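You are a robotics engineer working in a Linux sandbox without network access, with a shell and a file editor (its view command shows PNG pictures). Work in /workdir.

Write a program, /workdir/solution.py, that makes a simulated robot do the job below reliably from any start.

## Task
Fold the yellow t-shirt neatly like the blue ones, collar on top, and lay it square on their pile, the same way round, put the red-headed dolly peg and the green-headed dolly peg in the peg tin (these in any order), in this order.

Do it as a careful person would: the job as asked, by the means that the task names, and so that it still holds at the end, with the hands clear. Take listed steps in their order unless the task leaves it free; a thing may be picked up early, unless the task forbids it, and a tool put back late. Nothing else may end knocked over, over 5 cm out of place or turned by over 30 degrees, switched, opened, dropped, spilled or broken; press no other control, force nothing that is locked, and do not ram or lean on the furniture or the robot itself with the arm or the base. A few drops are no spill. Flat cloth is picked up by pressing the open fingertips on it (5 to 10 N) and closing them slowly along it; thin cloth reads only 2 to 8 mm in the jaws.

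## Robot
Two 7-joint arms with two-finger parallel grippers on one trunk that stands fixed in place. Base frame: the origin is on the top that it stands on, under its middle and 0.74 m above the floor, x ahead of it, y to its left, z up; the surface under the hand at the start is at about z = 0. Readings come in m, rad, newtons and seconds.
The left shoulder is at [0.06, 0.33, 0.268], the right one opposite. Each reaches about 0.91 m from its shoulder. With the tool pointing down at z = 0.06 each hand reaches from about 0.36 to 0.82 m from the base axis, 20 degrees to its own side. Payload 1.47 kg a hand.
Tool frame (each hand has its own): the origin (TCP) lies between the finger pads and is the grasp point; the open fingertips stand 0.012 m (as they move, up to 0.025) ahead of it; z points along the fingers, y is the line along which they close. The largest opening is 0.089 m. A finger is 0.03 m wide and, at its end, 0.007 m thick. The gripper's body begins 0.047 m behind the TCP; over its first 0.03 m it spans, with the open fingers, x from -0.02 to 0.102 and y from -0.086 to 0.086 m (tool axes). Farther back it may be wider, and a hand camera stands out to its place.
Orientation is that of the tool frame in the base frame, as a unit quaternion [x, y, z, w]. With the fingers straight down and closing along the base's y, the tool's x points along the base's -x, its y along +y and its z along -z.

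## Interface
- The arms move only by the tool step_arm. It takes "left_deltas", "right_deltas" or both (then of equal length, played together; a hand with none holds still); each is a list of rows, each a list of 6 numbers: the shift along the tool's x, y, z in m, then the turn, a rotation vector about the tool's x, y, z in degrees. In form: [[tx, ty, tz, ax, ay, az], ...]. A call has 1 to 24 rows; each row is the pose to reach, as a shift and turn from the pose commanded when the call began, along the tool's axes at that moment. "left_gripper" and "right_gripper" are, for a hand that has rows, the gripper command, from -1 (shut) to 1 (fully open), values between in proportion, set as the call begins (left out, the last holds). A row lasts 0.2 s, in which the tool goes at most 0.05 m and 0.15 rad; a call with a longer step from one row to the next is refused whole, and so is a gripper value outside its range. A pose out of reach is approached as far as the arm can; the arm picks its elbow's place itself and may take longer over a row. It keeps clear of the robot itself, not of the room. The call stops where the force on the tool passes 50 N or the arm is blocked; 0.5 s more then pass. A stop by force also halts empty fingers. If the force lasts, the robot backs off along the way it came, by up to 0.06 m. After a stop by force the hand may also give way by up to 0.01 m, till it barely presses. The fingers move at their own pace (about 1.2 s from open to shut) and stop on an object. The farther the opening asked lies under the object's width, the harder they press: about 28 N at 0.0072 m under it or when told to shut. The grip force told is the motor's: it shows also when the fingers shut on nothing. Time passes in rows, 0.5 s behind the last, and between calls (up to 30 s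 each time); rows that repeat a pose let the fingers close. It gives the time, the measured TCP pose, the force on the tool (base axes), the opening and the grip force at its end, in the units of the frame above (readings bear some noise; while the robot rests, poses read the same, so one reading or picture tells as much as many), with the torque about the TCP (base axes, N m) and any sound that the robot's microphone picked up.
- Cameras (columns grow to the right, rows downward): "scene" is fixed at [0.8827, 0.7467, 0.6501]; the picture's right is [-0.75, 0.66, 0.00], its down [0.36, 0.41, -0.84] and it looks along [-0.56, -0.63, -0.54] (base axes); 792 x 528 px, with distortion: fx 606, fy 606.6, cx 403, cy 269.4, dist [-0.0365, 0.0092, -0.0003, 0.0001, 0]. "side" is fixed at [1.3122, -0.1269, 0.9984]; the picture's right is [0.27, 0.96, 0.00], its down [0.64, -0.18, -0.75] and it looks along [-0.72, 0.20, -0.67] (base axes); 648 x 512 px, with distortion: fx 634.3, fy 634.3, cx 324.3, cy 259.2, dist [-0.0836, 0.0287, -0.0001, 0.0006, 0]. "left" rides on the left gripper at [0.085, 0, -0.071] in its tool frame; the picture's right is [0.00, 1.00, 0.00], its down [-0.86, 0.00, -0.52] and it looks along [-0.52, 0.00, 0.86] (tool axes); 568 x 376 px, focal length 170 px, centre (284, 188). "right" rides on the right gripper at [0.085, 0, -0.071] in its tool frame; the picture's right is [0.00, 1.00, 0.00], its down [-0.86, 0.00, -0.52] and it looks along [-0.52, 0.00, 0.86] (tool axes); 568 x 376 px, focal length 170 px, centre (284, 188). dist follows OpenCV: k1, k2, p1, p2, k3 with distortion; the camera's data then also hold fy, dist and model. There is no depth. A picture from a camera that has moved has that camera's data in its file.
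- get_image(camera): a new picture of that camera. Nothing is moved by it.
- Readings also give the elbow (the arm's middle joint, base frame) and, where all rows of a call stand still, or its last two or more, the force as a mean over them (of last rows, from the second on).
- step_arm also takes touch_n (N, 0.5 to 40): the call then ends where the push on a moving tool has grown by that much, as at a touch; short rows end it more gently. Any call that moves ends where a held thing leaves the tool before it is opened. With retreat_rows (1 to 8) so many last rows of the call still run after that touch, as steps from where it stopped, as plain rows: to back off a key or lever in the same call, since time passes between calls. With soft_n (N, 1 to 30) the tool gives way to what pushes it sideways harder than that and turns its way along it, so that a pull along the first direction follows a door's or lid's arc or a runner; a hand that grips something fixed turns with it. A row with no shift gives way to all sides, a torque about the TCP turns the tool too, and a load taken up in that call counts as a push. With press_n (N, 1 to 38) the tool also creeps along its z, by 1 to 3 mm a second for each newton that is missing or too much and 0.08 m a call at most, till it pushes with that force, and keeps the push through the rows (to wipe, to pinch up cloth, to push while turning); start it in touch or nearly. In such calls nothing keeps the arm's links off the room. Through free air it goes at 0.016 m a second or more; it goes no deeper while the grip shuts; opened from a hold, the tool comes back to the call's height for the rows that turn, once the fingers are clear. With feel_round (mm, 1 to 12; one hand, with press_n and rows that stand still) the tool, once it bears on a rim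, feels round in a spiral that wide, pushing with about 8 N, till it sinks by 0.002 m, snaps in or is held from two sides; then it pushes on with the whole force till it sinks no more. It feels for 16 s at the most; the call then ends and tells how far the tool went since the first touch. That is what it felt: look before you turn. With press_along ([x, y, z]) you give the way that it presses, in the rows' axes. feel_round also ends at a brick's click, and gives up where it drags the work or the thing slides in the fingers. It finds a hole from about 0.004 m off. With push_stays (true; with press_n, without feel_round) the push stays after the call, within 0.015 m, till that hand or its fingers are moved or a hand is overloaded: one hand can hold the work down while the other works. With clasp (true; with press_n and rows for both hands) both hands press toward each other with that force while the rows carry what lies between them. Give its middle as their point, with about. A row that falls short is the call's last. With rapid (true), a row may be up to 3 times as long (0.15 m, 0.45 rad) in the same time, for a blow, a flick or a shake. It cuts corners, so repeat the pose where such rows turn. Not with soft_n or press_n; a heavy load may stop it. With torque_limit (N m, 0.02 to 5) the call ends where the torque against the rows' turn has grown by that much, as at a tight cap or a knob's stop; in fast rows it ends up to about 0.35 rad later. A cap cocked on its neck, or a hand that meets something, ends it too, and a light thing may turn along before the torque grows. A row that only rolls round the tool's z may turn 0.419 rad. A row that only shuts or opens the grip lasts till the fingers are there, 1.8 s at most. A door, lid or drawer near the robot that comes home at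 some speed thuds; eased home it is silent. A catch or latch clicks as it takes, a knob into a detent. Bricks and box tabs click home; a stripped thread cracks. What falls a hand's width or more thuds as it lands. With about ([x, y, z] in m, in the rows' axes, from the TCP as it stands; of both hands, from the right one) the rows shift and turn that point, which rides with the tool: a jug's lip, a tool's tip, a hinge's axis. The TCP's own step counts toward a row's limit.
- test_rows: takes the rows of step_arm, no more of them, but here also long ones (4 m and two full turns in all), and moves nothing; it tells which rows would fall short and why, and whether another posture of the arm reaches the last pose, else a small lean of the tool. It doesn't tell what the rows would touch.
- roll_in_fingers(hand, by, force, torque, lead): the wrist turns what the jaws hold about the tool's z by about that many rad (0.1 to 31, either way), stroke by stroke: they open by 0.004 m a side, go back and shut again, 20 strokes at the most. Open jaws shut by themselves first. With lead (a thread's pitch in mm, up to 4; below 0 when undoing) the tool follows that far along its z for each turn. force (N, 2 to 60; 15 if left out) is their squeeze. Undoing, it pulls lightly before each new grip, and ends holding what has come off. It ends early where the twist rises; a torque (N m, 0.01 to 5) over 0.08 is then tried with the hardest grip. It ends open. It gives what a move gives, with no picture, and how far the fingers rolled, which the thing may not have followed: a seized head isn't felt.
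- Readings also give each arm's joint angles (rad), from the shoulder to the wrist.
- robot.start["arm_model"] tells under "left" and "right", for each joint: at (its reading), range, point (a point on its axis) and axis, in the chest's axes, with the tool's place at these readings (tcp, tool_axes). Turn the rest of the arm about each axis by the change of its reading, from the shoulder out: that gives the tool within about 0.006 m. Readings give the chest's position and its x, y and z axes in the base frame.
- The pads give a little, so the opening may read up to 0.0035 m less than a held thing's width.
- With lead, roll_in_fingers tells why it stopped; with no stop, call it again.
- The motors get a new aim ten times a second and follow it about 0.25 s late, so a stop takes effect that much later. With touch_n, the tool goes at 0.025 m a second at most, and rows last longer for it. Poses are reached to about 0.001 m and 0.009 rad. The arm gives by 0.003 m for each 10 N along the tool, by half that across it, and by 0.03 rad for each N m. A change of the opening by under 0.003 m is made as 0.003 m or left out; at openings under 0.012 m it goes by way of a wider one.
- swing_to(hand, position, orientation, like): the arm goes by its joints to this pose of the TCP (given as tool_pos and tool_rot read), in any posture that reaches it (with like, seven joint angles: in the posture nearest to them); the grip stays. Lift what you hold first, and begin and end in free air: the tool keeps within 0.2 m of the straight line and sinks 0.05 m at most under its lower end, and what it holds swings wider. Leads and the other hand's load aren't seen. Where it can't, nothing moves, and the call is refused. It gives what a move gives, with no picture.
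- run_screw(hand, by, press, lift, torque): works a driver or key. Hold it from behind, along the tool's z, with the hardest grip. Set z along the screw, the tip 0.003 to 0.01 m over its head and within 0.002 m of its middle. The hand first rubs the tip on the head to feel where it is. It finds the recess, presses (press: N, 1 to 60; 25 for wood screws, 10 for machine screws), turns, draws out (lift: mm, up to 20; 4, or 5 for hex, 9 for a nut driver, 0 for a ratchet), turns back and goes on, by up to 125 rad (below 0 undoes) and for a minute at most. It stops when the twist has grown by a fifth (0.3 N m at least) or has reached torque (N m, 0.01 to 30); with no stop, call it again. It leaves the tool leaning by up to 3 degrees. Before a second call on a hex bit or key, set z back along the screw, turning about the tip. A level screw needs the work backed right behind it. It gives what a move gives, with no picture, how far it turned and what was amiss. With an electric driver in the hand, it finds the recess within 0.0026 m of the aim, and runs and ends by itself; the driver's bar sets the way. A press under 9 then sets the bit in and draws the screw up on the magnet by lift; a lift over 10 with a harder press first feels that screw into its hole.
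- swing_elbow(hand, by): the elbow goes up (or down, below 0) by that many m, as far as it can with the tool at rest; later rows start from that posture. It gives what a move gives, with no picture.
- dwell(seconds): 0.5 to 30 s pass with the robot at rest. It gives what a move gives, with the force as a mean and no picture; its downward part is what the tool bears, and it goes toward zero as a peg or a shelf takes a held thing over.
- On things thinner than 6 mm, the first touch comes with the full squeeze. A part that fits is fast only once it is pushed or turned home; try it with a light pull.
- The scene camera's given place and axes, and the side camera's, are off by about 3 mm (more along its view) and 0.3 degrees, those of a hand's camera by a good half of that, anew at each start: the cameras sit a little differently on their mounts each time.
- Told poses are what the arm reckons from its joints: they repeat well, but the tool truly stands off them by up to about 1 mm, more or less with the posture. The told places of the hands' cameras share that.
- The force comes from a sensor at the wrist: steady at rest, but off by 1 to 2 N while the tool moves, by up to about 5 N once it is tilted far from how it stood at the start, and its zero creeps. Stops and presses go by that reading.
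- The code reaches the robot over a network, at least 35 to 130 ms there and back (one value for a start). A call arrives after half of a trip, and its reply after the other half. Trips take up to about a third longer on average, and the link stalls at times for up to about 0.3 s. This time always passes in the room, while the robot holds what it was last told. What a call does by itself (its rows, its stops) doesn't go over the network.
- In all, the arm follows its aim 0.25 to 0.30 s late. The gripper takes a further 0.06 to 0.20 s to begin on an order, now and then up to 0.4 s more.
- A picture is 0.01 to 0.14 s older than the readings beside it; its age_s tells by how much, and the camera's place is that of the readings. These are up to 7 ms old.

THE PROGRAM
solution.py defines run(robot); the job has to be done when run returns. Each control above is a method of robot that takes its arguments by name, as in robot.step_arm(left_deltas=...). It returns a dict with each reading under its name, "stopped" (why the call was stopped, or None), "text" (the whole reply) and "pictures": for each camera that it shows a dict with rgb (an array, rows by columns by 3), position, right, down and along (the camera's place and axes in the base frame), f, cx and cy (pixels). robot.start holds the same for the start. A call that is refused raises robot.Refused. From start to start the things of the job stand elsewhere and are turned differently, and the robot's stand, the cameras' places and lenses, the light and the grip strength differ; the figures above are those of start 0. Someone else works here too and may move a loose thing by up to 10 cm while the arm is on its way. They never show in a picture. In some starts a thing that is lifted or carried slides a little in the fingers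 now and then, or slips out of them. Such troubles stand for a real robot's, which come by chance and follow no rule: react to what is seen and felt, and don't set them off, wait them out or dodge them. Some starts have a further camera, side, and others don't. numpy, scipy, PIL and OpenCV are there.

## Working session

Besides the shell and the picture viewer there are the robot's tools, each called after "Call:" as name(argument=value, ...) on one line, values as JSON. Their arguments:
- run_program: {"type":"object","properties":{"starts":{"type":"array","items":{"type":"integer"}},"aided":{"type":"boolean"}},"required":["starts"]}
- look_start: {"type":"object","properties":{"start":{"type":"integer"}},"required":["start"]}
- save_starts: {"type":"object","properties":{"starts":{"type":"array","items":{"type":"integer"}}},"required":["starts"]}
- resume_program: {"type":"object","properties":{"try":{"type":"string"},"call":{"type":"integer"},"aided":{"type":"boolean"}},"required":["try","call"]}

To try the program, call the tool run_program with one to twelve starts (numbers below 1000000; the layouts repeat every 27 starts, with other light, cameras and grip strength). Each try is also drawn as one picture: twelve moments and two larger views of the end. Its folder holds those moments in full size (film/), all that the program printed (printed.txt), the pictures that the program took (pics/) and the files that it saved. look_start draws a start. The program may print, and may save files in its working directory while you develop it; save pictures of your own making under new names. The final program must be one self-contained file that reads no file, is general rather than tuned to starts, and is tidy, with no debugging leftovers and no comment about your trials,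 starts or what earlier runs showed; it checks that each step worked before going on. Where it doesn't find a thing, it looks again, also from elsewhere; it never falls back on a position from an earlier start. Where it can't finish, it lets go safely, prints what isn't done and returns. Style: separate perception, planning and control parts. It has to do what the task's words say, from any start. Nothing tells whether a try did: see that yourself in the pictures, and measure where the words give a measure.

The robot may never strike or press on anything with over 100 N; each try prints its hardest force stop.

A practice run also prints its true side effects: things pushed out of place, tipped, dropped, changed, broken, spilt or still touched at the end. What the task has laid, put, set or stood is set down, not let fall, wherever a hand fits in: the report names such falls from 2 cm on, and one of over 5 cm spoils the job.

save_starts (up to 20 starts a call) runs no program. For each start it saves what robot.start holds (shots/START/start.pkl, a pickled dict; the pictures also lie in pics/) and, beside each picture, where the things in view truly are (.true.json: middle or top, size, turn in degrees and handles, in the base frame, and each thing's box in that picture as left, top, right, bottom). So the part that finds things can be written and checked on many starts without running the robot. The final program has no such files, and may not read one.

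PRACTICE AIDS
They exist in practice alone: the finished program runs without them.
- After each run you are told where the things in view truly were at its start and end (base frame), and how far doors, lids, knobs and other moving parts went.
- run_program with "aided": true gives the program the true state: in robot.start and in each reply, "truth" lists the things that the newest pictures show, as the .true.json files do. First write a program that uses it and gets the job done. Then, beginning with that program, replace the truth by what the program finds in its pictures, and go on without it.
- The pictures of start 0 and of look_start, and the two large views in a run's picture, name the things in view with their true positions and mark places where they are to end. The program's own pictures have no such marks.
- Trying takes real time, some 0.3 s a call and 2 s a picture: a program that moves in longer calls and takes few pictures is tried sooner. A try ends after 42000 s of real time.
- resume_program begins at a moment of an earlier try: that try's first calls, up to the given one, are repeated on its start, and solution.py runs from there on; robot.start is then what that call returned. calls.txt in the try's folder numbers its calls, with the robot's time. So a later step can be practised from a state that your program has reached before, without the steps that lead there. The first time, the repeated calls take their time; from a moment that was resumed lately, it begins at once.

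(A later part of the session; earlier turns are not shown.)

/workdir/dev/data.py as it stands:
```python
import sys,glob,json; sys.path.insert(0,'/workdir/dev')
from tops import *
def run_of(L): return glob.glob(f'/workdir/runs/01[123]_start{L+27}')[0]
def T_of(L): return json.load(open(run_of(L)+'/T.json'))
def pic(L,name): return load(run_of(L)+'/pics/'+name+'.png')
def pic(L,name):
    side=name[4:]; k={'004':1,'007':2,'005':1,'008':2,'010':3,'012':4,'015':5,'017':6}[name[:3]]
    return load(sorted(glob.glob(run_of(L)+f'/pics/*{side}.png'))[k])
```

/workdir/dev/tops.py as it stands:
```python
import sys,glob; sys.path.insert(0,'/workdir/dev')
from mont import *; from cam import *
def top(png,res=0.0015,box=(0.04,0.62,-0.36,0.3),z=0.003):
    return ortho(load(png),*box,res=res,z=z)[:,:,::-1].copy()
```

Call:
run_program(starts=[124,99,111,119,108,114,120,131], aided=true)

```text
start 124: the program ran to its end; ended at 52 s after 38 calls; force stops 0; side effects: none; picture: runs/032_start124/film.png
truly, at the start (base frame, m): yellow t-shirt middle [0.233, -0.073, 0.032], its own corners (two of the hem, then the upper outer ends) [[0.211, 0.004, 0.001], [0.235, -0.065, 0.001], [0.147, -0.143, 0.001], [0.296, -0.002, 0.001]], the middle of its top edge [0.229, -0.16, 0.005], 20% lying open; red-headed dolly peg middle [0.439, 0.276, 0.016], turned 177.0 degrees; peg tin top [0.304, 0.321, 0.012], turned 99.0 degrees; green-headed dolly peg middle [0.402, 0.363, 0.016], turned -116.0 degrees; folded blue t-shirt middle [0.425, 0.555, 0.039], turned 94.0 degrees; folded blue t-shirt middle [0.423, 0.561, 0.018], turned 92.0 degrees; peg board middle [0.381, 0.333, 0.004], turned 99.0 degrees; peg tin middle [0.304, 0.321, 0.031], turned 99.0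 degrees; linen board middle [0.426, 0.56, 0.004], turned 93.0 degrees
truly, at the end (base frame, m): yellow t-shirt middle [0.233, -0.073, 0.032], its own corners (two of the hem, then the upper outer ends) [[0.211, 0.004, 0.001], [0.235, -0.065, 0.001], [0.147, -0.143, 0.001], [0.296, -0.002, 0.001]], the middle of its top edge [0.229, -0.16, 0.005], 20% lying open; red-headed dolly peg middle [0.33, 0.325, 0.02], turned 100.0 degrees; peg tin top [0.309, 0.322, 0.012], turned 99.0 degrees; green-headed dolly peg middle [0.297, 0.317, 0.02], turned -80.0 degrees; peg tin middle [0.309, 0.322, 0.031], turned 99.0 degrees; peg board middle [0.381, 0.333, 0.004], turned 99.0 degrees; ironing basket middle [0.358, -0.332, 0.04], turned 167.0 degrees; folded blue t-shirt middle [0.425, 0.555, 0.039], turned 94.0 degrees; folded blue t-shirt middle [0.423, 0.561, 0.018], turned 92.0 degrees; linen board middle [0.426, 0.56, 0.004], turned 93.0 degrees
Done: the yellow shirt lies folded on the pile, and both pegs are in the tin.

start 99: the program ran to its end; ended at 51 s after 38 calls; force stops 0; side effects: none; picture: runs/032_start99/film.png
truly, at the start (base frame, m): yellow t-shirt middle [0.27, -0.176, 0.032], its own corners (two of the hem, then the upper outer ends) [[0.262, -0.097, 0.001], [0.273, -0.17, 0.001], [0.173, -0.23, 0.001], [0.345, -0.118, 0.001]], the middle of its top edge [0.251, -0.262, 0.005], 21% lying open; red-headed dolly peg middle [0.372, 0.274, 0.016], turned -92.0 degrees; peg tin top [0.296, 0.23, 0.012], turned 93.0 degrees; green-headed dolly peg middle [0.496, 0.18, 0.016], turned -137.0 degrees; peg tin middle [0.296, 0.23, 0.031], turned 93.0 degrees; peg board middle [0.373, 0.234, 0.004], turned 93.0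 degrees; folded blue t-shirt middle [0.369, 0.46, 0.039], turned 91.0 degrees; folded blue t-shirt middle [0.37, 0.468, 0.018], turned 89.0 degrees; linen board middle [0.37, 0.465, 0.004], turned 90.0 degrees
truly, at the end (base frame, m): yellow t-shirt middle [0.27, -0.176, 0.032], its own corners (two of the hem, then the upper outer ends) [[0.262, -0.097, 0.001], [0.273, -0.17, 0.001], [0.173, -0.23, 0.001], [0.345, -0.118, 0.001]], the middle of its top edge [0.251, -0.262, 0.005], 21% lying open; red-headed dolly peg middle [0.32, 0.228, 0.02], turned -88.0 degrees; peg tin top [0.299, 0.23, 0.012], turned 93.0 degrees; green-headed dolly peg middle [0.284, 0.23, 0.02], turned -88.0 degrees; peg tin middle [0.299, 0.23, 0.031], turned 93.0 degrees; peg board middle [0.374, 0.234, 0.004], turned 93.0 degrees; ironing basket middle [0.333, -0.418, 0.04], turned 172.0 degrees; folded blue t-shirt middle [0.369, 0.46, 0.039], turned 91.0 degrees; folded blue t-shirt middle [0.37, 0.468, 0.018], turned 89.0 degrees; linen board middle [0.37, 0.465, 0.004], turned 90.0 degrees
Done: the yellow shirt lies folded on the pile, and both pegs are in the tin.

start 111: the program ran to its end; ended at 112 s after 82 calls; force stops 0; side effects: none; picture: runs/032_start111/film.png
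truly, at the start (base frame, m): yellow t-shirt middle [0.316, -0.238, 0.032], its own corners (two of the hem, then the upper outer ends) [[0.298, -0.16, 0.001], [0.318, -0.23, 0.001], [0.226, -0.303, 0.001], [0.383, -0.171, 0.001]], the middle of its top edge [0.307, -0.325, 0.005], 21% lying open; red-headed dolly peg middle [0.571, 0.291, 0.008], turned 6.0 degrees; peg tin top [0.442, 0.205, 0.012], turned 90.0 degrees; green-headed dolly peg middle [0.651, 0.165, 0.016], turned 178.0 degrees; peg tin middle [0.442, 0.205, 0.031], turned 90.0 degrees; peg board middle [0.52, 0.205, 0.004], turned 90.0 degrees; folded blue t-shirt middle [0.519, 0.41, 0.039], turned 91.0 degrees
truly, at the end (base frame, m): yellow t-shirt middle [0.316, -0.238, 0.032], its own corners (two of the hem, then the upper outer ends) [[0.298, -0.16, 0.001], [0.318, -0.23, 0.001], [0.226, -0.303, 0.001], [0.383, -0.171, 0.001]], the middle of its top edge [0.307, -0.325, 0.005], 21% lying open; red-headed dolly peg middle [0.452, 0.205, 0.02], turned -92.0 degrees; peg tin top [0.431, 0.205, 0.012], turned 89.0 degrees; green-headed dolly peg middle [0.415, 0.203, 0.02], turned 89.0 degrees; peg tin middle [0.431, 0.205, 0.031], turned 89.0 degrees; peg board middle [0.52, 0.205, 0.004], turned 90.0 degrees; folded blue t-shirt middle [0.519, 0.41, 0.039], turned 91.0 degrees; folded blue t-shirt middle [0.52, 0.419, 0.018], turned 89.0 degrees; linen board middle [0.52, 0.415, 0.004], turned 90.0 degrees; ironing basket middle [0.561, -0.489, 0.04], turned -177.0 degrees
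A try with the green peg failed: stopped in row 5 (left hand): the held thing left the tool; the commanded pose is now the measured one
A try with the green peg failed: the fingers met something on the way down
A try with the green peg failed: the fingers met something on the way down
Done: the yellow shirt lies folded on the pile, and both pegs are in the tin.

start 119: the program ran to its end; ended at 53 s after 40 calls; force stops 0; side effects: none; picture: runs/032_start119/film.png
truly, at the start (base frame, m): yellow t-shirt middle [0.202, -0.002, 0.032], its own corners (two of the hem, then the upper outer ends) [[0.187, 0.077, 0.001], [0.204, 0.006, 0.001], [0.109, -0.063, 0.001], [0.271, 0.063, 0.001]], the middle of its top edge [0.19, -0.088, 0.005], 20% lying open; red-headed dolly peg middle [0.393, 0.326, 0.016], turned 120.0 degrees; peg tin top [0.299, 0.337, 0.012], turned 94.0 degrees; green-headed dolly peg middle [0.503, 0.308, 0.016], turned 135.0 degrees; folded blue t-shirt middle [0.366, 0.56, 0.039], turned 88.0 degrees; folded blue t-shirt middle [0.368, 0.571, 0.018], turned 85.0 degrees; linen board middle [0.368, 0.565, 0.004], turned 86.0 degrees; peg tin middle [0.299, 0.337, 0.031], turned 94.0 degrees; peg board middle [0.377, 0.342, 0.004], turned 94.0 degrees
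truly, at the end (base frame, m): yellow t-shirt middle [0.202, -0.002, 0.032], its own corners (two of the hem, then the upper outer ends) [[0.187, 0.077, 0.001], [0.204, 0.006, 0.001], [0.109, -0.063, 0.001], [0.271, 0.063, 0.001]], the middle of its top edge [0.19, -0.088, 0.005], 20% lying open; red-headed dolly peg middle [0.318, 0.334, 0.02], turned 91.0 degrees; peg tin top [0.296, 0.337, 0.012], turned 93.0 degrees; green-headed dolly peg middle [0.281, 0.333, 0.02], turned 92.0 degrees; peg tin middle [0.296, 0.337, 0.031], turned 93.0 degrees; peg board middle [0.377, 0.342, 0.004], turned 94.0 degrees; ironing basket middle [0.322, -0.345, 0.04], turned 173.0 degrees; folded blue t-shirt middle [0.366, 0.56, 0.039], turned 88.0 degrees; folded blue t-shirt middle [0.368, 0.571, 0.018], turned 85.0 degrees; linen board middle [0.368, 0.565, 0.004], turned 86.0 degrees
Done: the yellow shirt lies folded on the pile, and both pegs are in the tin.

start 108: the program ran to its end; ended at 60 s after 38 calls; force stops 0; side effects: none; picture: runs/032_start108/film.png
truly, at the start (base frame, m): yellow t-shirt middle [0.316, -0.126, 0.032], its own corners (two of the hem, then the upper outer ends) [[0.299, -0.049, 0.001], [0.318, -0.119, 0.001], [0.225, -0.19, 0.001], [0.384, -0.06, 0.001]], the middle of its top edge [0.306, -0.213, 0.005], 21% lying open; red-headed dolly peg middle [0.562, 0.356, 0.016], turned 39.0 degrees; peg tin top [0.442, 0.305, 0.012], turned 90.0 degrees; green-headed dolly peg middle [0.612, 0.286, 0.016], turned 4.0 degrees; peg tin middle [0.442, 0.305, 0.031], turned 90.0 degrees; folded blue t-shirt middle [0.519, 0.51, 0.039], turned 91.0 degrees; folded blue t-shirt middle [0.52, 0.518, 0.018], turned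 89.0 degrees; peg board middle [0.52, 0.305, 0.004], turned 90.0 degrees; linen board middle [0.52, 0.515, 0.004], turned 90.0 degrees
truly, at the end (base frame, m): yellow t-shirt middle [0.316, -0.126, 0.032], its own corners (two of the hem, then the upper outer ends) [[0.299, -0.049, 0.001], [0.318, -0.119, 0.001], [0.225, -0.19, 0.001], [0.384, -0.06, 0.001]], the middle of its top edge [0.306, -0.213, 0.005], 21% lying open; red-headed dolly peg middle [0.461, 0.306, 0.02], turned 89.0 degrees; peg tin top [0.44, 0.304, 0.012], turned 90.0 degrees; green-headed dolly peg middle [0.424, 0.306, 0.02], turned -90.0 degrees; peg tin middle [0.44, 0.304, 0.031], turned 90.0 degrees; peg board middle [0.52, 0.305, 0.004], turned 90.0 degrees; folded blue t-shirt middle [0.519, 0.51, 0.039], turned 91.0 degrees; ironing basket middle [0.478, -0.379, 0.04], turned -171.0 degrees; folded blue t-shirt middle [0.52, 0.518, 0.018], turned 89.0 degrees; linen board middle [0.52, 0.515, 0.004], turned 90.0 degrees
Done: the yellow shirt lies folded on the pile, and both pegs are in the tin.

start 114: the program ran to its end; ended at 55 s after 38 calls; force stops 0; side effects: none; picture: runs/032_start114/film.png
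truly, at the start (base frame, m): yellow t-shirt middle [0.284, -0.137, 0.032], its own corners (two of the hem, then the upper outer ends) [[0.294, -0.058, 0.001], [0.288, -0.131, 0.001], [0.177, -0.168, 0.001], [0.37, -0.097, 0.001]], the middle of its top edge [0.246, -0.216, 0.005], 21% lying open; red-headed dolly peg middle [0.4, 0.264, 0.016], turned 43.0 degrees; peg tin top [0.292, 0.255, 0.012], turned 90.0 degrees; green-headed dolly peg middle [0.496, 0.245, 0.016], turned 179.0 degrees; peg tin middle [0.292, 0.255, 0.031], turned 90.0 degrees; peg board middle [0.37, 0.255, 0.004], turned 90.0 degrees; folded blue t-shirt middle [0.363, 0.462, 0.039], turned 93.0 degrees; folded blue t-shirt middle [0.363, 0.469, 0.018], turned 90.0 degrees; linen board middle [0.364, 0.467, 0.004], turned 91.0 degrees
truly, at the end (base frame, m): yellow t-shirt middle [0.284, -0.137, 0.032], its own corners (two of the hem, then the upper outer ends) [[0.294, -0.058, 0.001], [0.288, -0.131, 0.001], [0.177, -0.168, 0.001], [0.37, -0.097, 0.001]], the middle of its top edge [0.246, -0.216, 0.005], 21% lying open; red-headed dolly peg middle [0.317, 0.254, 0.02], turned 90.0 degrees; peg tin top [0.296, 0.255, 0.012], turned 90.0 degrees; green-headed dolly peg middle [0.283, 0.253, 0.02], turned 90.0 degrees; peg tin middle [0.296, 0.255, 0.031], turned 90.0 degrees; peg board middle [0.37, 0.255, 0.004], turned 90.0 degrees; folded blue t-shirt middle [0.363, 0.462, 0.039], turned 93.0 degrees; ironing basket middle [0.383, -0.406, 0.04], turned 177.0 degrees; folded blue t-shirt middle [0.363, 0.469, 0.018], turned 90.0 degrees; linen board middle [0.364, 0.467, 0.004], turned 91.0 degrees
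Done: the yellow shirt lies folded on the pile, and both pegs are in the tin.

start 120: the program ran to its end; ended at 58 s after 38 calls; force stops 0; side effects: none; picture: runs/032_start120/film.png
truly, at the start (base frame, m): yellow t-shirt middle [0.425, -0.161, 0.032], its own corners (two of the hem, then the upper outer ends) [[0.39, -0.089, 0.001], [0.425, -0.153, 0.001], [0.352, -0.245, 0.001], [0.475, -0.08, 0.001]], the middle of its top edge [0.436, -0.247, 0.005], 21% lying open; red-headed dolly peg middle [0.54, 0.205, 0.016], turned 96.0 degrees; peg tin top [0.442, 0.205, 0.012], turned 90.0 degrees; green-headed dolly peg middle [0.641, 0.194, 0.016], turned -129.0 degrees; folded blue t-shirt middle [0.531, 0.405, 0.039], turned 93.0 degrees; folded blue t-shirt middle [0.53, 0.412, 0.018], turned 90.0 degrees
truly, at the end (base frame, m): yellow t-shirt middle [0.425, -0.161, 0.032], its own corners (two of the hem, then the upper outer ends) [[0.39, -0.089, 0.001], [0.425, -0.153, 0.001], [0.352, -0.245, 0.001], [0.475, -0.08, 0.001]], the middle of its top edge [0.436, -0.247, 0.005], 21% lying open; red-headed dolly peg middle [0.468, 0.207, 0.02], turned 92.0 degrees; peg tin top [0.447, 0.205, 0.012], turned 90.0 degrees; green-headed dolly peg middle [0.435, 0.206, 0.02], turned -90.0 degrees; peg tin middle [0.447, 0.205, 0.031], turned 90.0 degrees; peg board middle [0.52, 0.205, 0.004], turned 90.0 degrees; folded blue t-shirt middle [0.531, 0.405, 0.039], turned 93.0 degrees; folded blue t-shirt middle [0.53, 0.412, 0.018], turned 90.0 degrees; linen board middle [0.532, 0.41, 0.004], turned 92.0 degrees; ironing basket middle [0.547, -0.486, 0.04], turned 177.0 degrees
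Done: the yellow shirt lies folded on the pile, and both pegs are in the tin.

start 131: the program ran to its end; ended at 93 s after 60 calls; force stops 0; side effects: none; picture: runs/032_start131/film.png
truly, at the start (base frame, m): yellow t-shirt middle [0.337, -0.196, 0.032], its own corners (two of the hem, then the upper outer ends) [[0.367, -0.122, 0.001], [0.343, -0.192, 0.001], [0.226, -0.2, 0.001], [0.43, -0.179, 0.001]], the middle of its top edge [0.281, -0.263, 0.005], 20% lying open; red-headed dolly peg middle [0.589, 0.267, 0.016], turned 21.0 degrees; peg tin top [0.442, 0.205, 0.012], turned 90.0 degrees; green-headed dolly peg middle [0.608, 0.18, 0.016], turned -87.0 degrees; folded blue t-shirt middle [0.519, 0.41, 0.039], turned 91.0 degrees; folded blue t-shirt middle [0.52, 0.419, 0.018], turned 89.0 degrees; linen board middle [0.52, 0.415, 0.004], turned 90.0 degrees
truly, at the end (base frame, m): yellow t-shirt middle [0.337, -0.196, 0.032], its own corners (two of the hem, then the upper outer ends) [[0.367, -0.122, 0.001], [0.343, -0.192, 0.001], [0.226, -0.2, 0.001], [0.43, -0.179, 0.001]], the middle of its top edge [0.281, -0.263, 0.005], 20% lying open; red-headed dolly peg middle [0.464, 0.206, 0.02], turned -89.0 degrees; peg tin top [0.444, 0.206, 0.012], turned 90.0 degrees; green-headed dolly peg middle [0.428, 0.205, 0.02], turned -90.0 degrees; peg tin middle [0.444, 0.206, 0.031], turned 90.0 degrees; peg board middle [0.52, 0.205, 0.004], turned 90.0 degrees; folded blue t-shirt middle [0.519, 0.41, 0.039], turned 91.0 degrees; folded blue t-shirt middle [0.52, 0.419, 0.018], turned 89.0 degrees; linen board middle [0.52, 0.415, 0.004], turned 90.0 degrees; ironing basket middle [0.526, -0.473, 0.04], turned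 -169.0 degrees
A try with the green peg failed: stopped in row 3 (left hand): the held thing left the tool; the commanded pose is now the measured one
Done: the yellow shirt lies folded on the pile, and both pegs are in the tin.
```

```bash
cd /workdir && cat runs/032_start111/log.txt | cut -c1-220 | sed -n 1,200p; ls runs/032_start111/pics | head -50
```

```text
layout 3
[3s t=3.0 c1] swing l:[0.36 0.36 0.36] F[-0.1  0.   0.1] w88.8 q[-0.6 -1.   0.3] r:[ 0.376 -0.108  0.307] F[0. 0. 0.] w88.8 q[ 1.  -0.3 -0.3] 
[8s t=7.6 c2] swing l:[0.36 0.36 0.36] F[ 0.  -0.2  0.1] w88.8 q[-0.6 -0.9  0.3] r:[ 0.29 -0.1   0.38] F[ 0.1  0.2 -0.2] w88.8 q[ 1.  -0.7  0. ] 
     truth yellow t-shirt {'centre': [0.316, -0.238, 0.032], 'corners': [[0.207, -0.305, 0.009], [0.289, -0.344, 0.002], [0.402, -0.151, 0.003], [0.349, -0.13, 0.004]], 'own_corners': [[0.298, -0.16, 0.001], [0.318, -0.2
     truth red-headed dolly peg {'centre': [0.571, 0.291, 0.008], 'yaw': 6.0, 'tilt': 90}
     truth green-headed dolly peg {'centre': [0.651, 0.165, 0.016], 'yaw': 178.0, 'tilt': 0}
     truth folded blue t-shirt {'centre': [0.519, 0.41, 0.039], 'yaw': 91.0, 'tilt': 0}
     truth peg tin {'centre': [0.442, 0.205, 0.031], 'yaw': 90.0, 'tilt': 0}
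   c3 photo left
   c4 photo right
       find_cloth  cloth area 0.028 hem (0.381 -0.229 a-12 L0.000 W0.167) body None packet None cpu 0.03
       find_pile  (0.521 0.411 a2 L0.233 W0.190) cpu 0.03
[12s t=9.2 c5] survey/look_at_pile/search/look_from l:[0.482 0.411 0.273] F[-0.2  0.3  0.2] w88.8 q[-0.7 -0.5  0.4] r:[ 0.35 -0.2   0.27] F[-0.3  0.3  0. ] w88.8 q[ 0.9 -0.6 -0.4] 
   c6 photo left
       find_pile  (0.520 0.411 a2 L0.232 W0.192) cpu 0.04
       find_tin  (0.444 0.202 a90 L0.125 W0.085) cpu 0.19
[15s t=11.2 c7] clear_pegs_from_pile/search/look_from l:[0.485 0.203 0.274] F[ 0.  -0.2  0.3] w88.8 q[-0.6 -0.6  0.8] r:[ 0.35 -0.2   0.27] F[-0.1  0.  -0.1] w88.8 q[ 0.9 -0.6 -0.4] 
   c8 photo left
       find_peg red (0.574 0.290 a6 L0.090 W0.016) cpu 0.04
[18s t=13.4 c9] clear_pegs_from_pile/pick_peg l:[0.574 0.289 0.121] F[0.2 0.3 0.1] w28.4 q[-0.7  0.4  0.9] r:[ 0.35 -0.2   0.27] F[0.1 0.1 0. ] w88.8 q[ 0.9 -0.6 -0.4] 
   c10 photo left
       find_peg red (0.575 0.290 a6 L0.090 W0.016) cpu 0.02
[22s t=15.5 c11] clear_pegs_from_pile/pick_peg l:[0.576 0.291 0.058] F[-0.2 -0.1 -0.1] w28.4 q[-0.6  0.5  0.8] r:[ 0.35 -0.2   0.27] F[ 0.   0.2 -0.1] w88.8 q[ 0.9 -0.6 -0.4] 
[25s t=17.4 c12] clear_pegs_from_pile/pick_peg l:[0.577 0.29  0.033] F[-0.1 -0.1  0.8] w28.4 q[-0.6  0.6  0.7] r:[ 0.35 -0.2   0.27] F[0.1 0.1 0. ] w88.8 q[ 0.9 -0.6 -0.4] stopped in row 1 (left hand): the force on the t
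[27s t=18.8 c13] clear_pegs_from_pile/pick_peg l:[0.576 0.29  0.034] F[-0.1  0.   0.1] w15.9 q[-0.6  0.6  0.7] r:[ 0.35 -0.2   0.27] F[ 0.1  0.1 -0.1] w88.8 q[ 0.9 -0.6 -0.4] 
[31s t=20.1 c14] clear_pegs_from_pile/pick_peg/carry_peg l:[0.574 0.29  0.148] F[-0.2  0.2 -0.2] w15.9 q[-0.7  0.4  0.9] r:[ 0.35 -0.2   0.27] F[0.1 0.1 0. ] w88.8 q[ 0.9 -0.6 -0.4] 
[37s t=23.6 c15] clear_pegs_from_pile/hover_peg/carry_peg l:[0.348 0.249 0.148] F[-0.1  0.2 -0.1] w15.9 q[-0.4 -0.6  0.7] r:[ 0.35 -0.2   0.27] F[0.1 0.2 0. ] w88.8 q[ 0.9 -0.6 -0.4] 
[41s t=26.2 c16] clear_pegs_from_pile/hover_peg l:[0.348 0.25  0.1  ] F[0.  0.  0.2] w15.9 q[-0.4 -0.5  0.8] r:[ 0.35 -0.2   0.27] F[ 0.1  0.2 -0.1] w88.8 q[ 0.9 -0.6 -0.4] 
     truth red-headed dolly peg {'centre': [0.348, 0.256, 0.074], 'yaw': -90.0, 'tilt': 90}
   c17 photo left
       find_held_head  -0.03557683166854792 cpu 0.01
[50s t=30.0 c18] clear_pegs_from_pile/set_peg_down l:[0.348 0.249 0.034] F[0.3 0.2 0.2] w15.9 q[-0.6 -0.2  1. ] r:[ 0.35 -0.2   0.27] F[0.1 0.1 0. ] w88.8 q[ 0.9 -0.6 -0.4] stopped in row 5 (left hand): the force on the 
[52s t=32.2 c19] clear_pegs_from_pile/set_peg_down/release l:[0.348 0.249 0.124] F[ 0.1 -0.1  0.2] w24.3 q[-0.4 -0.6  0.7] r:[ 0.35 -0.2   0.27] F[ 0.1  0.1 -0.1] w88.8 q[ 0.9 -0.6 -0.4] 
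[55s t=33.8 c20] clear_pegs_from_pile/search/look_from l:[0.486 0.202 0.272] F[0.6 0.1 0.4] w88.3 q[-0.9 -0.8  1. ] r:[ 0.35 -0.2   0.27] F[0.2 0.  0. ] w88.8 q[ 0.9 -0.6 -0.4] 
     truth red-headed dolly peg {'centre': [0.349, 0.255, 0.008], 'yaw': -90.0, 'tilt': 90}
   c21 photo left
       find_peg green (0.655 0.163 a178 L0.090 W0.016) cpu 0.04
   c22 photo left
       find_tin  (0.441 0.205 a90 L0.125 W0.085) cpu 0.20
       heads_in_tin  {} cpu 0.01
   c23 photo left
       find_peg red (0.352 0.255 a-90 L0.090 W0.016) cpu 0.03
[59s t=35.9 c24] do_pegs/stow_peg/pick_peg l:[0.352 0.255 0.119] F[ 0.  -0.1 -0.1] w28.1 q[-0.5 -0.5  0.7] r:[ 0.35 -0.2   0.27] F[0.1 0.1 0. ] w88.8 q[ 0.9 -0.6 -0.4] 
   c25 photo left
       find_peg red (0.350 0.249 a-90 L0.090 W0.016) cpu 0.01
[62s t=37.2 c26] do_pegs/stow_peg/pick_peg l:[0.35  0.25  0.059] F[-0.1 -0.3  0.3] w28.1 q[-0.5 -0.3  0.9] r:[ 0.35 -0.2   0.27] F[0.  0.1 0. ] w88.8 q[ 0.9 -0.6 -0.4] 
[64s t=39.5 c27] do_pegs/stow_peg/pick_peg l:[0.35  0.25  0.025] F[-0.4  0.3  1.1] w28.4 q[-0.6 -0.1  1. ] r:[ 0.35 -0.2   0.27] F[0.  0.1 0. ] w88.8 q[ 0.9 -0.6 -0.4] stopped in row 1 (left hand): the force on the tool 
[67s t=40.9 c28] do_pegs/stow_peg/pick_peg l:[0.35  0.25  0.026] F[ 0.  -0.2  0. ] w15.9 q[-0.6 -0.1  1. ] r:[ 0.35 -0.2   0.27] F[0.1 0.  0. ] w88.8 q[ 0.9 -0.6 -0.4] 
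[70s t=42.2 c29] do_pegs/stow_peg/pick_peg/carry_peg l:[0.35  0.248 0.148] F[-0.1  0.1  0. ] w15.9 q[-0.4 -0.6  0.7] r:[ 0.35 -0.2   0.27] F[0.  0.3 0. ] w88.8 q[ 0.9 -0.6 -0.4] 
[73s t=43.6 c30] do_pegs/stow_peg/hover_peg/carry_peg l:[0.448 0.205 0.148] F[ 0.3 -0.2 -0.2] w15.9 q[-0.6 -0.2  0.9] r:[ 0.35 -0.2   0.27] F[0.  0.2 0. ] w88.8 q[ 0.9 -0.6 -0.4] 
[77s t=46.1 c31] do_pegs/stow_peg/hover_peg l:[0.446 0.206 0.1  ] F[ 0.  -0.1 -0.1] w15.9 q[-0.6 -0.   1. ] r:[ 0.35 -0.2   0.27] F[ 0.   0.1 -0.1] w88.8 q[ 0.9 -0.6 -0.4] 
     truth red-headed dolly peg {'centre': [0.446, 0.211, 0.082], 'yaw': -90.0, 'tilt': 90}
   c32 photo left
       find_held_head  -0.030292638533698575 cpu 0.01
       find_tin  (0.442 0.203 a90 L0.125 W0.085) cpu 0.02
[86s t=50.1 c33] do_pegs/stow_peg/set_peg_down l:[0.457 0.199 0.038] F[-0.4  0.   0.6] w15.9 q[-0.6  0.3  0.8] r:[ 0.35 -0.2   0.27] F[ 0.   0.1 -0.1] w88.8 q[ 0.9 -0.6 -0.4] stopped in row 4 (left hand): the force on th
[89s t=52.1 c34] do_pegs/stow_peg/set_peg_down/release l:[0.456 0.199 0.128] F[0.  0.3 0.1] w24.3 q[-0.7 -0.   1. ] r:[ 0.35 -0.2   0.27] F[-0.1  0.2  0. ] w88.8 q[ 0.9 -0.6 -0.4] 
[91s t=53.8 c35] do_pegs/look_into_tin/search/look_from l:[0.481 0.204 0.274] F[ 0.3 -0.2  0.6] w88.8 q[-0.7 -0.7  0.9] r:[ 0.35 -0.2   0.27] F[-0.1  0.2 -0.2] w88.8 q[ 0.9 -0.6 -0.4] 
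     truth red-headed dolly peg {'centre': [0.458, 0.204, 0.02], 'yaw': -90.0, 'tilt': 90}
     truth peg tin {'centre': [0.444, 0.205, 0.031], 'yaw': 90.0, 'tilt': 0}
   c36 photo left
       find_tin  (0.444 0.205 a90 L0.125 W0.085) cpu 0.18
       heads_in_tin  {'red': [0.461, 0.166]} cpu 0.01
   c37 photo left
       find_peg green (0.654 0.163 a179 L0.090 W0.016) cpu 0.04
[94s t=55.7 c38] do_pegs/stow_peg/pick_peg l:[0.655 0.163 0.122] F[ 0.5 -0.9  1.2] w28.1 q[-2.2 -0.8  2.2] r:[ 0.35 -0.2   0.27] F[ 0.3  0.1 -0.1] w88.8 q[ 0.9 -0.6 -0.4] 
   c39 photo left
       find_peg green (0.648 0.164 a178 L0.090 W0.016) cpu 0.01
[96s t=57.0 c40] do_pegs/stow_peg/pick_peg l:[0.647 0.165 0.056] F[0.  0.  0.1] w28.1 q[-2.2 -0.9  2.3] r:[ 0.35 -0.2   0.27] F[ 0.2  0.1 -0.1] w88.8 q[ 0.9 -0.6 -0.4] 
[98s t=58.9 c41] do_pegs/stow_peg/pick_peg l:[0.648 0.164 0.033] F[-0.4  0.   1.1] w28.1 q[-2.2 -0.9  2.3] r:[ 0.35 -0.2   0.27] F[ 0.2  0.1 -0.2] w88.8 q[ 0.9 -0.6 -0.4] stopped in row 1 (left hand): the force on the to
[101s t=60.2 c42] do_pegs/stow_peg/pick_peg l:[0.647 0.164 0.034] F[0.1 0.2 0.1] w15.9 q[-2.2 -0.9  2.3] r:[ 0.35 -0.2   0.27] F[ 0.2  0.  -0.2] w88.8 q[ 0.9 -0.6 -0.4] 
[103s t=61.6 c43] do_pegs/stow_peg/pick_peg/carry_peg l:[0.648 0.163 0.149] F[-0.1  0.   0. ] w15.9 q[-2.2 -0.8  2.1] r:[ 0.35 -0.2   0.27] F[ 0.2  0.1 -0.1] w88.8 q[ 0.9 -0.6 -0.4] 
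[105s t=63.0 c44] do_pegs/stow_peg/hover_peg/carry_peg l:[0.584 0.177 0.148] F[0.1 0.1 0.5] w0.0 q[-2.  -0.6  2.1] r:[ 0.35 -0.2   0.27] F[ 0.2  0.1 -0.2] w88.8 q[ 0.9 -0.6 -0.4] stopped in row 5 (left hand): the held th
PRINT A try with the green peg failed: stopped in row 5 (left hand): the held thing left the tool; the commanded pose is now the measured one
[108s t=65.6 c45] do_pegs/let_go/release l:[0.584 0.177 0.238] F[0.2 0.1 0. ] w34.8 q[-1.9 -0.5  2. ] r:[ 0.35 -0.2   0.27] F[ 0.2  0.1 -0.1] w88.8 q[ 0.9 -0.6 -0.4] 
[110s t=67.2 c46] do_pegs/look_into_tin/search/look_from l:[0.484 0.205 0.273] F[-0.2 -0.2  0.5] w88.8 q[-0.7 -0.6  0.9] r:[ 0.35 -0.2   0.27] F[0.2 0.1 0. ] w88.8 q[ 0.9 -0.6 -0.4] 
     truth green-headed dolly peg {'centre': [0.646, 0.184, 0.016], 'yaw': 152.0, 'tilt': 90}
   c47 photo left
       find_tin  (0.444 0.205 a90 L0.125 W0.085) cpu 0.18
       heads_in_tin  {'red': [0.459, 0.166]} cpu 0.01
   c48 photo left
       find_peg green (0.648 0.183 a152 L0.090 W0.016) cpu 0.03
[114s t=70.2 c49] do_pegs/stow_peg/pick_peg l:[0.648 0.182 0.119] F[-0.2 -0.2  0. ] w28.1 q[-2.2 -0.8  2.2] r:[ 0.35 -0.2   0.27] F[-0.1  0.1 -0.1] w88.8 q[ 0.9 -0.6 -0.4] 
   c50 photo left
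       find_peg green (0.643 0.185 a152 L0.090 W0.016) cpu 0.01
[116s t=72.3 c51] do_pegs/stow_peg/pick_peg l:[0.644 0.186 0.059] F[ 0.   0.1 -0.1] w28.1 q[-2.2 -0.9  2.3] r:[ 0.35 -0.2   0.27] F[-0.1  0.1 -0.1] w88.8 q[ 0.9 -0.6 -0.4] 
[119s t=74.3 c52] do_pegs/stow_peg/pick_peg l:[0.643 0.185 0.033] F[-0.5  0.   1. ] w28.1 q[-2.3 -0.9  2.3] r:[ 0.35 -0.2   0.27] F[-0.1  0.1 -0.1] w88.8 q[ 0.9 -0.6 -0.4] stopped in row 1 (left hand): the force on the t
[121s t=75.7 c53] do_pegs/stow_peg/pick_peg l:[0.642 0.185 0.034] F[ 0.  -0.2  0.1] w15.9 q[-2.3 -0.9  2.3] r:[ 0.35 -0.2   0.27] F[-0.1  0.1  0. ] w88.8 q[ 0.9 -0.6 -0.4] 
[124s t=76.9 c54] do_pegs/stow_peg/pick_peg/carry_peg l:[0.643 0.185 0.148] F[-0.1  0.1 -0.6] w15.9 q[-2.2 -0.7  2.2] r:[ 0.35 -0.2   0.27] F[-0.1  0.2  0. ] w88.8 q[ 0.9 -0.6 -0.4] 
[128s t=79.3 c55] do_pegs/stow_peg/hover_peg/carry_peg l:[0.438 0.205 0.148] F[ 0.  -0.2 -0.1] w15.9 q[-1.7  0.3  2.1] r:[ 0.35 -0.2   0.27] F[-0.1  0.1 -0.1] w88.8 q[ 0.9 -0.6 -0.4] 
[133s t=81.8 c56] do_pegs/stow_peg/hover_peg l:[0.438 0.205 0.1  ] F[ 0.2 -0.1 -0.2] w15.9 q[-1.6  0.1  1.9] r:[ 0.35 -0.2   0.27] F[-0.1  0.1 -0.1] w88.8 q[ 0.9 -0.6 -0.4] 
     truth green-headed dolly peg {'centre': [0.438, 0.202, 0.082], 'yaw': 90.0, 'tilt': 90}
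   c57 photo left
       find_held_head  0.03560228816095464 cpu 0.01
       find_tin  (0.445 0.203 a88 L0.125 W0.085) cpu 0.02
[141s t=85.9 c58] do_pegs/stow_peg/set_peg_down l:[0.428 0.206 0.038] F[-0.1  0.1 -0.2] w15.9 q[-1.7 -0.3  2.1] r:[ 0.35 -0.2   0.27] F[-0.2  0.   0. ] w88.8 q[ 0.9 -0.6 -0.4] stopped in row 4 (left hand): the force on t
[144s t=88.0 c59] do_pegs/stow_peg/set_peg_down/release l:[0.428 0.206 0.127] F[ 0.1  0.2 -0.3] w24.3 q[-1.6  0.3  2. ] r:[ 0.35 -0.2   0.27] F[-0.1  0.1 -0.1] w88.8 q[ 0.9 -0.6 -0.4] 
[146s t=90.5 c60] do_pegs/look_into_tin/search/look_from l:[0.484 0.205 0.273] F[-0.1  0.   0.1] w88.8 q[-2.2  0.4  2.6] r:[ 0.35 -0.2   0.27] F[-0.1  0.1 -0.1] w88.8 q[ 0.9 -0.6 -0.4] 
     truth red-headed dolly peg {'centre': [0.461, 0.204, 0.02], 'yaw': -91.0, 'tilt': 90}
     truth green-headed dolly peg {'centre': [0.423, 0.203, 0.02], 'yaw': 90.0, 'tilt': 90}
     truth peg tin {'centre': [0.44, 0.205, 0.031], 'yaw': 90.0, 'tilt': 0}
   c61 photo left
       find_tin  (0.459 0.181 a0 L0.125 W0.085) cpu 0.17
       heads_in_tin  {'red': [0.463, 0.166]} cpu 0.01
[148s t=91.6 c62] do_pegs/stow_peg/search/look_from l:[0.5   0.18  0.273] F[ 0.1  0.2 -0.2] w88.8 q[-2.1  0.3  2.5] r:[ 0.35 -0.2   0.27] F[-0.1  0.1  0.1] w88.8 q[ 0.9 -0.6 -0.4] 
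   c63 photo left
       find_peg green None cpu 0.02
[151s t=93.5 c64] do_pegs/stow_peg/search/look_from l:[0.414 0.301 0.359] F[ 0.  -0.1  0.2] w88.8 q[-2.3  0.8  2.6] r:[ 0.35 -0.2   0.27] F[-0.3  0.1 -0.4] w88.8 q[ 0.9 -0.6 -0.4] 
   c65 photo left
       find_peg green None cpu 0.02
[152s t=94.5 c66] do_pegs/stow_peg/search/look_from l:[0.264 0.421 0.36 ] F[0.1 0.1 0.2] w88.8 q[-2.5  1.4  2.7] r:[ 0.35 -0.2   0.27] F[-0.2  0.4 -0.2] w88.8 q[ 0.9 -0.6 -0.4] 
   c67 photo left
       find_peg green (0.427 0.200 a88 L0.090 W0.016) cpu 0.04
[155s t=96.5 c68] do_pegs/stow_peg/pick_peg l:[0.425 0.201 0.116] F[ 0.3 -0.3 -0.6] w28.4 q[-1.3  0.7  1.7] r:[ 0.35 -0.2   0.27] F[-0.1  0.  -0.1] w88.8 q[ 0.9 -0.6 -0.4] 
   c69 photo left
       find_peg green (0.424 0.208 a87 L0.090 W0.016) cpu 0.02
[157s t=97.7 c70] do_pegs/stow_peg/pick_peg l:[0.428 0.208 0.07 ] F[-0.9  3.9 26.5] w28.9 q[-1.2  0.7  1.5] r:[ 0.35 -0.2   0.27] F[ 0.   0.2 -0.1] w88.8 q[ 0.9 -0.6 -0.4] 
[159s t=98.7 c71] do_pegs/stow_peg/pick_peg l:[0.427 0.208 0.07 ] F[ 0.2 -0.1  1.2] w28.4 q[-1.2  0.7  1.5] r:[ 0.35 -0.2   0.27] F[0.  0.3 0. ] w88.8 q[ 0.9 -0.6 -0.4] stopped in row 1 (left hand): the force on the tool
PRINT A try with the green peg failed: the fingers met something on the way down
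[161s t=101.1 c72] do_pegs/let_go/release l:[0.424 0.208 0.161] F[-0.1  0.  -0.1] w35.1 q[-1.4  0.7  1.9] r:[ 0.35 -0.2   0.27] F[-0.1  0.3  0. ] w88.8 q[ 0.9 -0.6 -0.4] 
[163s t=102.8 c73] do_pegs/look_into_tin/search/look_from l:[0.5   0.181 0.273] F[-0.2  0.   0.1] w88.8 q[-1.8  0.5  2.3] r:[ 0.35 -0.2   0.27] F[-0.1  0.3  0. ] w88.8 q[ 0.9 -0.6 -0.4] 
     truth red-headed dolly peg {'centre': [0.46, 0.204, 0.02], 'yaw': -91.0, 'tilt': 90}
     truth green-headed dolly peg {'centre': [0.422, 0.203, 0.02], 'yaw': 90.0, 'tilt': 90}
     truth peg tin {'centre': [0.439, 0.205, 0.031], 'yaw': 90.0, 'tilt': 0}
   c74 photo left
       find_tin  (0.456 0.181 a-2 L0.125 W0.085) cpu 0.18
       heads_in_tin  {'red': [0.461, 0.168]} cpu 0.01
   c75 photo left
       find_peg green (0.420 0.206 a90 L0.090 W0.016) cpu 0.03
[167s t=104.8 c76] do_pegs/stow_peg/pick_peg l:[0.419 0.207 0.12 ] F[-0.1  0.1  0.1] w27.5 q[-1.4  0.7  1.8] r:[ 0.35 -0.2   0.27] F[-0.1  0.2  0. ] w88.8 q[ 0.9 -0.6 -0.4] 
   c77 photo left
       find_peg green (0.423 0.209 a85 L0.090 W0.016) cpu 0.01
[169s t=106.1 c78] do_pegs/stow_peg/pick_peg l:[0.424 0.209 0.059] F[ 0.  -0.2 -0.3] w27.5 q[-1.2  0.7  1.5] r:[ 0.35 -0.2   0.27] F[-0.2  0.3 -0.3] w88.8 q[ 0.9 -0.6 -0.4] 
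[170s t=107.3 c79] do_pegs/stow_peg/pick_peg l:[0.424 0.209 0.053] F[-0.2  0.   0.7] w27.5 q[-1.2  0.7  1.5] r:[ 0.35 -0.2   0.27] F[-0.1  0.3 -0.2] w88.8 q[ 0.9 -0.6 -0.4] stopped in row 1 (left hand): the force on the 
PRINT A try with the green peg failed: the fingers met something on the way down
[173s t=109.7 c80] do_pegs/let_go/release l:[0.423 0.209 0.143] F[-0.1  0.2 -0.2] w34.8 q[-1.4  0.7  1.8] r:[ 0.35 -0.2   0.27] F[-0.1  0.2 -0.2] w88.8 q[ 0.9 -0.6 -0.4] 
[175s t=112.1 c81] do_pegs/look_into_tin/search/look_from l:[0.496 0.181 0.272] F[-0.1  0.  -0.2] w88.8 q[-1.8  0.5  2.3] r:[ 0.35 -0.2   0.27] F[ 0.   0.3 -0.2] w88.8 q[ 0.9 -0.6 -0.4] 
     truth red-headed dolly peg {'centre': [0.452, 0.205, 0.02], 'yaw': -92.0, 'tilt': 90}
     truth green-headed dolly peg {'centre': [0.415, 0.203, 0.02], 'yaw': 89.0, 'tilt': 90}
     truth peg tin {'centre': [0.431, 0.205, 0.031], 'yaw': 89.0, 'tilt': 0}
   c82 photo left
       find_tin  (0.429 0.205 a88 L0.125 W0.085) cpu 0.18
       heads_in_tin  {'red': [0.452, 0.168], 'green': [0.416, 0.243]} cpu 0.01
PRINT Done: the yellow shirt lies folded on the pile, and both pegs are in the tin.
000_left.json
000_left.png
000_right.json
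000_right.png
000_scene.json
000_scene.png
000_side.json
000_side.png
004_left.json
004_left.png
005_right.json
005_right.png
007_left.json
007_left.png
009_left.json
009_left.png
012_left.json
012_left.png
021_left.json
021_left.png
026_left.json
026_left.png
027_left.json
027_left.png
028_left.json
028_left.png
030_left.json
030_left.png
039_left.json
039_left.png
044_left.json
044_left.png
045_left.json
045_left.png
047_left.json
047_left.png
057_left.json
057_left.png
058_left.json
058_left.png
060_left.json
060_left.png
069_left.json
069_left.png
074_left.json
074_left.png
077_left.json
077_left.png
079_left.json
079_left.png
```

View /workdir/runs/032_start111/film.png

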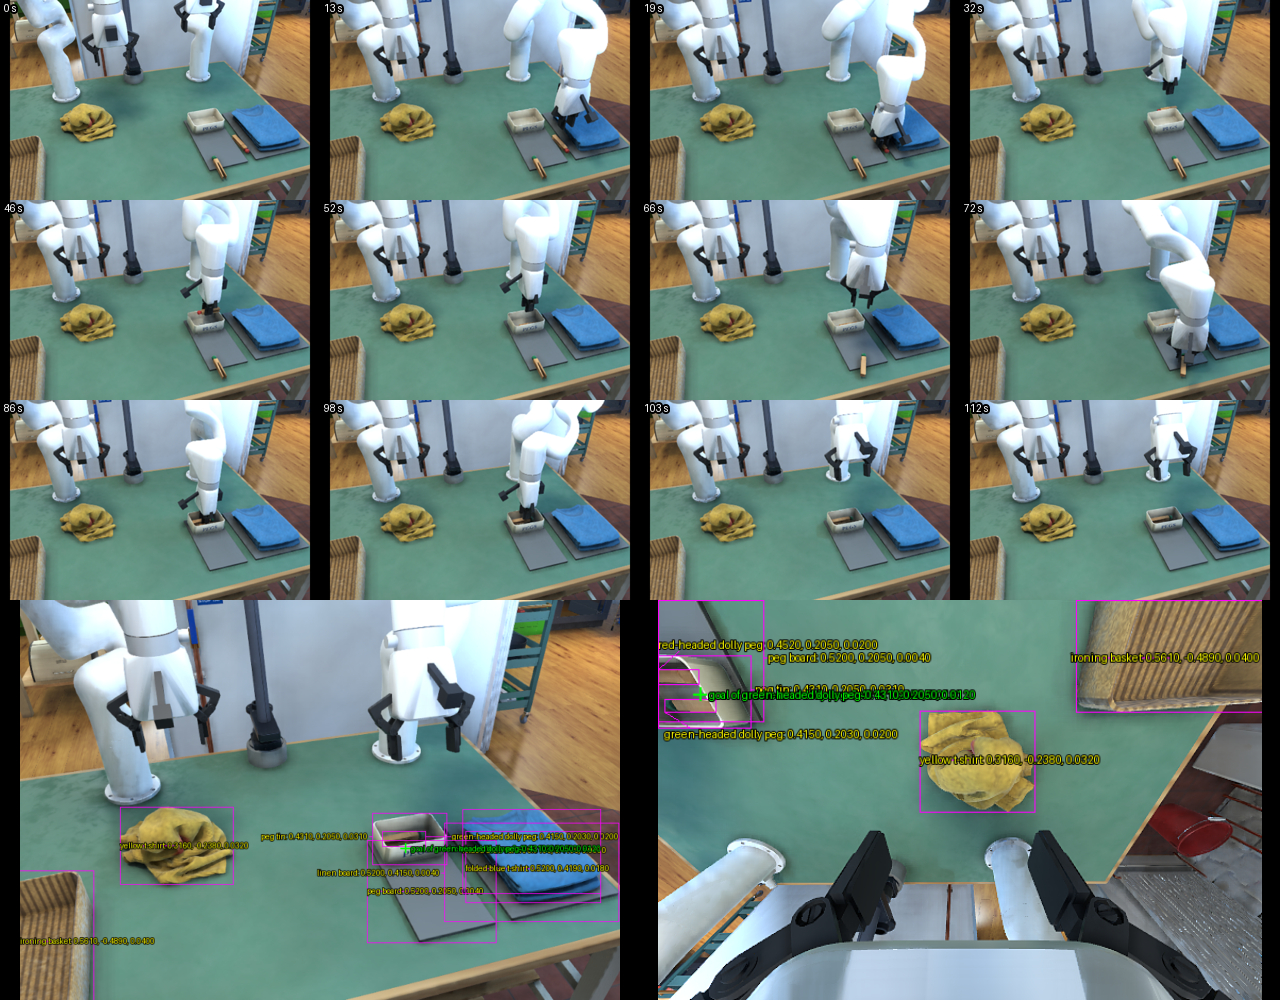

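```bash
cd /workdir && cat dev/lib.py && ls runs/032_start111/pics | tail -32 | grep png
```

```text
import sys,time,glob; sys.path.insert(0,'/workdir/dev')
from data import *
VARIANT={'depth':0.022,'turn':-90,'opening':0.03}
exec(''.join(open(f).read() for f in sorted(glob.glob('/workdir/src/[1-5]_*.py'))))
044_left.png
045_left.png
047_left.png
057_left.png
058_left.png
060_left.png
069_left.png
074_left.png
077_left.png
079_left.png
081_left.png
083_left.png
089_left.png
091_left.png
093_left.png
099_left.png
```

View /workdir/runs/032_start111/pics/074_left.png

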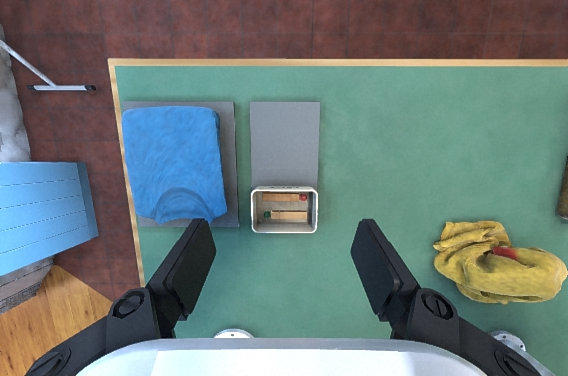

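```bash
cd /workdir && cat dev/data.py | head -50; ls runs | tail -30; cat dev/tp.py | head -40; cat runs/032_start111/pics/074_left.json | head -c 900; cat dev/wrap.py
```

```text
import sys,glob,json; sys.path.insert(0,'/workdir/dev')
from tops import *
def run_of(L): return glob.glob(f'/workdir/runs/01[123]_start{L+27}')[0]
def T_of(L): return json.load(open(run_of(L)+'/T.json'))
def pic(L,name): return load(run_of(L)+'/pics/'+name+'.png')
def pic(L,name):
    side=name[4:]; k={'004':1,'007':2,'005':1,'008':2,'010':3,'012':4,'015':5,'017':6}[name[:3]]
    return load(sorted(glob.glob(run_of(L)+f'/pics/*{side}.png'))[k])
022_start120
022_start122
022_start124
022_start127
022_start129
022_start134
023_start108
024_start108
025_start108
026_start108
027_start108
028_start108
029_start108
030_start108
031_start108
031_start111
031_start119
031_start122
031_start124
031_start127
031_start129
031_start99
032_start108
032_start111
032_start114
032_start119
032_start120
032_start124
032_start131
032_start99
import sys,time; sys.path.insert(0,'/workdir/dev')
from data import *
exec(open('/workdir/src/1_geometry.py').read()+open('/workdir/src/2_perception.py').read())
def err(b,t,per=360,off=0):
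    if b is None: return '   none   '
    return '%3.0f%3.0f%3.0f°'%(*(1000*(b.centre-t['centre'][:2])),near_angle(heading(b.axis)-t['yaw']-off,0,per))
if __name__=='__main__':
  t0=time.time()
  for L in range(27):
    T=T_of(L); s=f'{L:2d} pile'
    for n in ('005_left','008_left'):
        b=find_pile(pic(L,n)); s+=' '+err(b,T['folded blue t-shirt'],360,-90)
    s+=' %.3f %.3f'%(b.length,b.width) if b else ''
    s+=' |tin'
    for n,near in (('005_left',None),('010_left',1),('017_left',1)): s+=' '+err(find_tin(pic(L,n),near and np.array(T['peg tin']['centre'][:2])),T['peg tin'],180)
    for k,m in (('red','012_left'),('green','015_left')):
        t=T[k+'-headed dolly peg']; s+=' |'+k[0]
        for n,near in (('005_left',None),('010_left',None),(m,1)): s+=' '+err(find_peg(pic(L,n),k,near and np.array(t['centre'][:2])),t)
    print(s)
  print(time.time()-t0)
{"position": [0.5374, 0.2041, 0.3692], "right": [0.0005, -1.0, -0.0015], "down": [-0.9872, -0.0007, 0.1598], "along": [-0.1598, 0.0014, -0.9872], "f": 170.3, "cx": 284.0, "cy": 188.0, "age_s": 0.038}

# ------------------------------------------------------------------ development add-on
import time as _time, pickle as _pickle
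_LOG = open('log.txt', 'w')
def say(*a): print(*a, file=_LOG, flush=True)
def _things(rep):
    T = rep.get('truth', []); T = T if isinstance(T, list) else T['things']
    out = {}
    for t in T:
        if 'centre' in t and (t['name'] not in out or t['centre'][2] > out[t['name']]['centre'][2]): out[t['name']] = t
    return out
def _fmt(b):
    if isinstance(b, Box): return '(%.3f %.3f a%.0f L%.3f W%.3f)' % (*b.centre, heading(b.axis), b.length, b.width)
    if isinstance(b, Cloth): return 'cloth area %.3f hem %s body %s packet %s' % (b.area, _fmt(_F['find_hem'](b)), _fmt(_F['find_body'](b)), _fmt(_F['find_packet'](b)))
    if isinstance(b, dict): return str({k: np.round(v, 3).tolist() for k, v in b.items()})
    return str(b)
_F = {k: globals()[k] for k in ('find_hem', 'find_body', 'find_packet', 'find_cloth', 'find_pile', 'find_tin', 'find_peg', 'heads_in_tin', 'find_held_head')}
def _logged(name):
    def f(*a):
        t = _time.process_time(); r = _F[name](*a); say('      ', name, a[1] if name == 'find_peg' else '', _fmt(r), 'cpu %.2f' % (_time.process_time() - t)); return r
    return f
for _k in ('find_cloth', 'find_pile', 'find_tin', 'find_peg', 'heads_in_tin', 'find_held_head'): globals()[_k] = _logged(_k)
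class Enough(Exception): pass
class Spy:
    def __init__(s, robot):
        s.r = robot; s.start = robot.start; s.Refused = robot.Refused; s.n = 0; s.t0 = _time.time(); s.seen = {}; s.t = 0
    def where(s):
        import sys
        f, out = sys._getframe(2), []
        while f:
            n = f.f_code.co_name
            if not n.startswith(('_', '<')) and n not in ('run', 'achieve', 'do_shirt', 'spread', 'move', 'travel') and 'Job' in str(type(f.f_locals.get('self'))) + ('Job' if 'Arms' in str(type(f.f_locals.get('self'))) else '') and n not in out: out.append(n)
            f = f.f_back
        return '/'.join(out[::-1])
    def log(s, l, w):
        s.n += 1; s.t = l['t']
        say(f"[{_time.time()-s.t0:.0f}s t={l['t']:.1f} c{s.n}] {w}", *[f"{h[0]}:{np.round(l[h+'_tool_pos'],3)} F{np.round(l[h+'_contact_force'],1)} w{l[h+'_width']*1000:.1f} q{np.round(l[h+'_joint angles'][:3],1)}" for h in HANDS], (l['stopped'] or '')[:90])
        extra = [t for t in l['text'].split('\n') if t and not t.startswith(('left_', 'right_', 'chest', 't:', 'left joints allow', 'right joints allow'))]
        if extra and not l['stopped']: say('     TEXT', ' | '.join(extra)[:400])
        return l
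    cap = 1e9
    def step_arm(s, **a):
        if s.t > s.cap: raise Enough()
        return s.log(s.r.step_arm(**a), s.where())
    def swing_to(s, **a): return s.log(s.r.swing_to(**a), 'swing')
    def get_image(s, camera):
        r = s.r.get_image(camera=camera); s.n += 1
        for k, t in _things(r).items():
            d = {q: t[q] for q in ('centre', 'yaw', 'tilt', 'corners', 'own_corners', 'neck', 'lies_open', 'top_z') if q in t}
            d.update({q: t[q] for q in t if q not in d and q not in ('name', 'size', 'box', 'foot_top_z', 'box_px') and 'yellow' in k})
            if d != s.seen.get(k) and any(w in k for w in ('shirt', 'peg')) and 'board' not in k: say('     truth', k, d)
            s.seen[k] = d
        say(f'   c{s.n} photo {camera}')
        return r
def _snap_after(name, cams):
    old = getattr(Arms, name)
    def f(self, *a, **k):
        try: return old(self, *a, **k)
        finally:
            for c in cams:
                if c in self.robot.start['pictures'] or c == 'scene': self.robot.get_image(camera=c)
    setattr(Arms, name, f)
_print = print
def print(*a, **k):
    _print(*a, **k)
    if 'file' not in k: _print('PRINT', *a, file=_LOG, flush=True)
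_run = run
def layout_of(robot):
    c = np.array(_things(robot.start)['yellow t-shirt']['centre'][:2])
    return int(np.linalg.norm(np.array(TINS) - c, axis=1).argmin())
```

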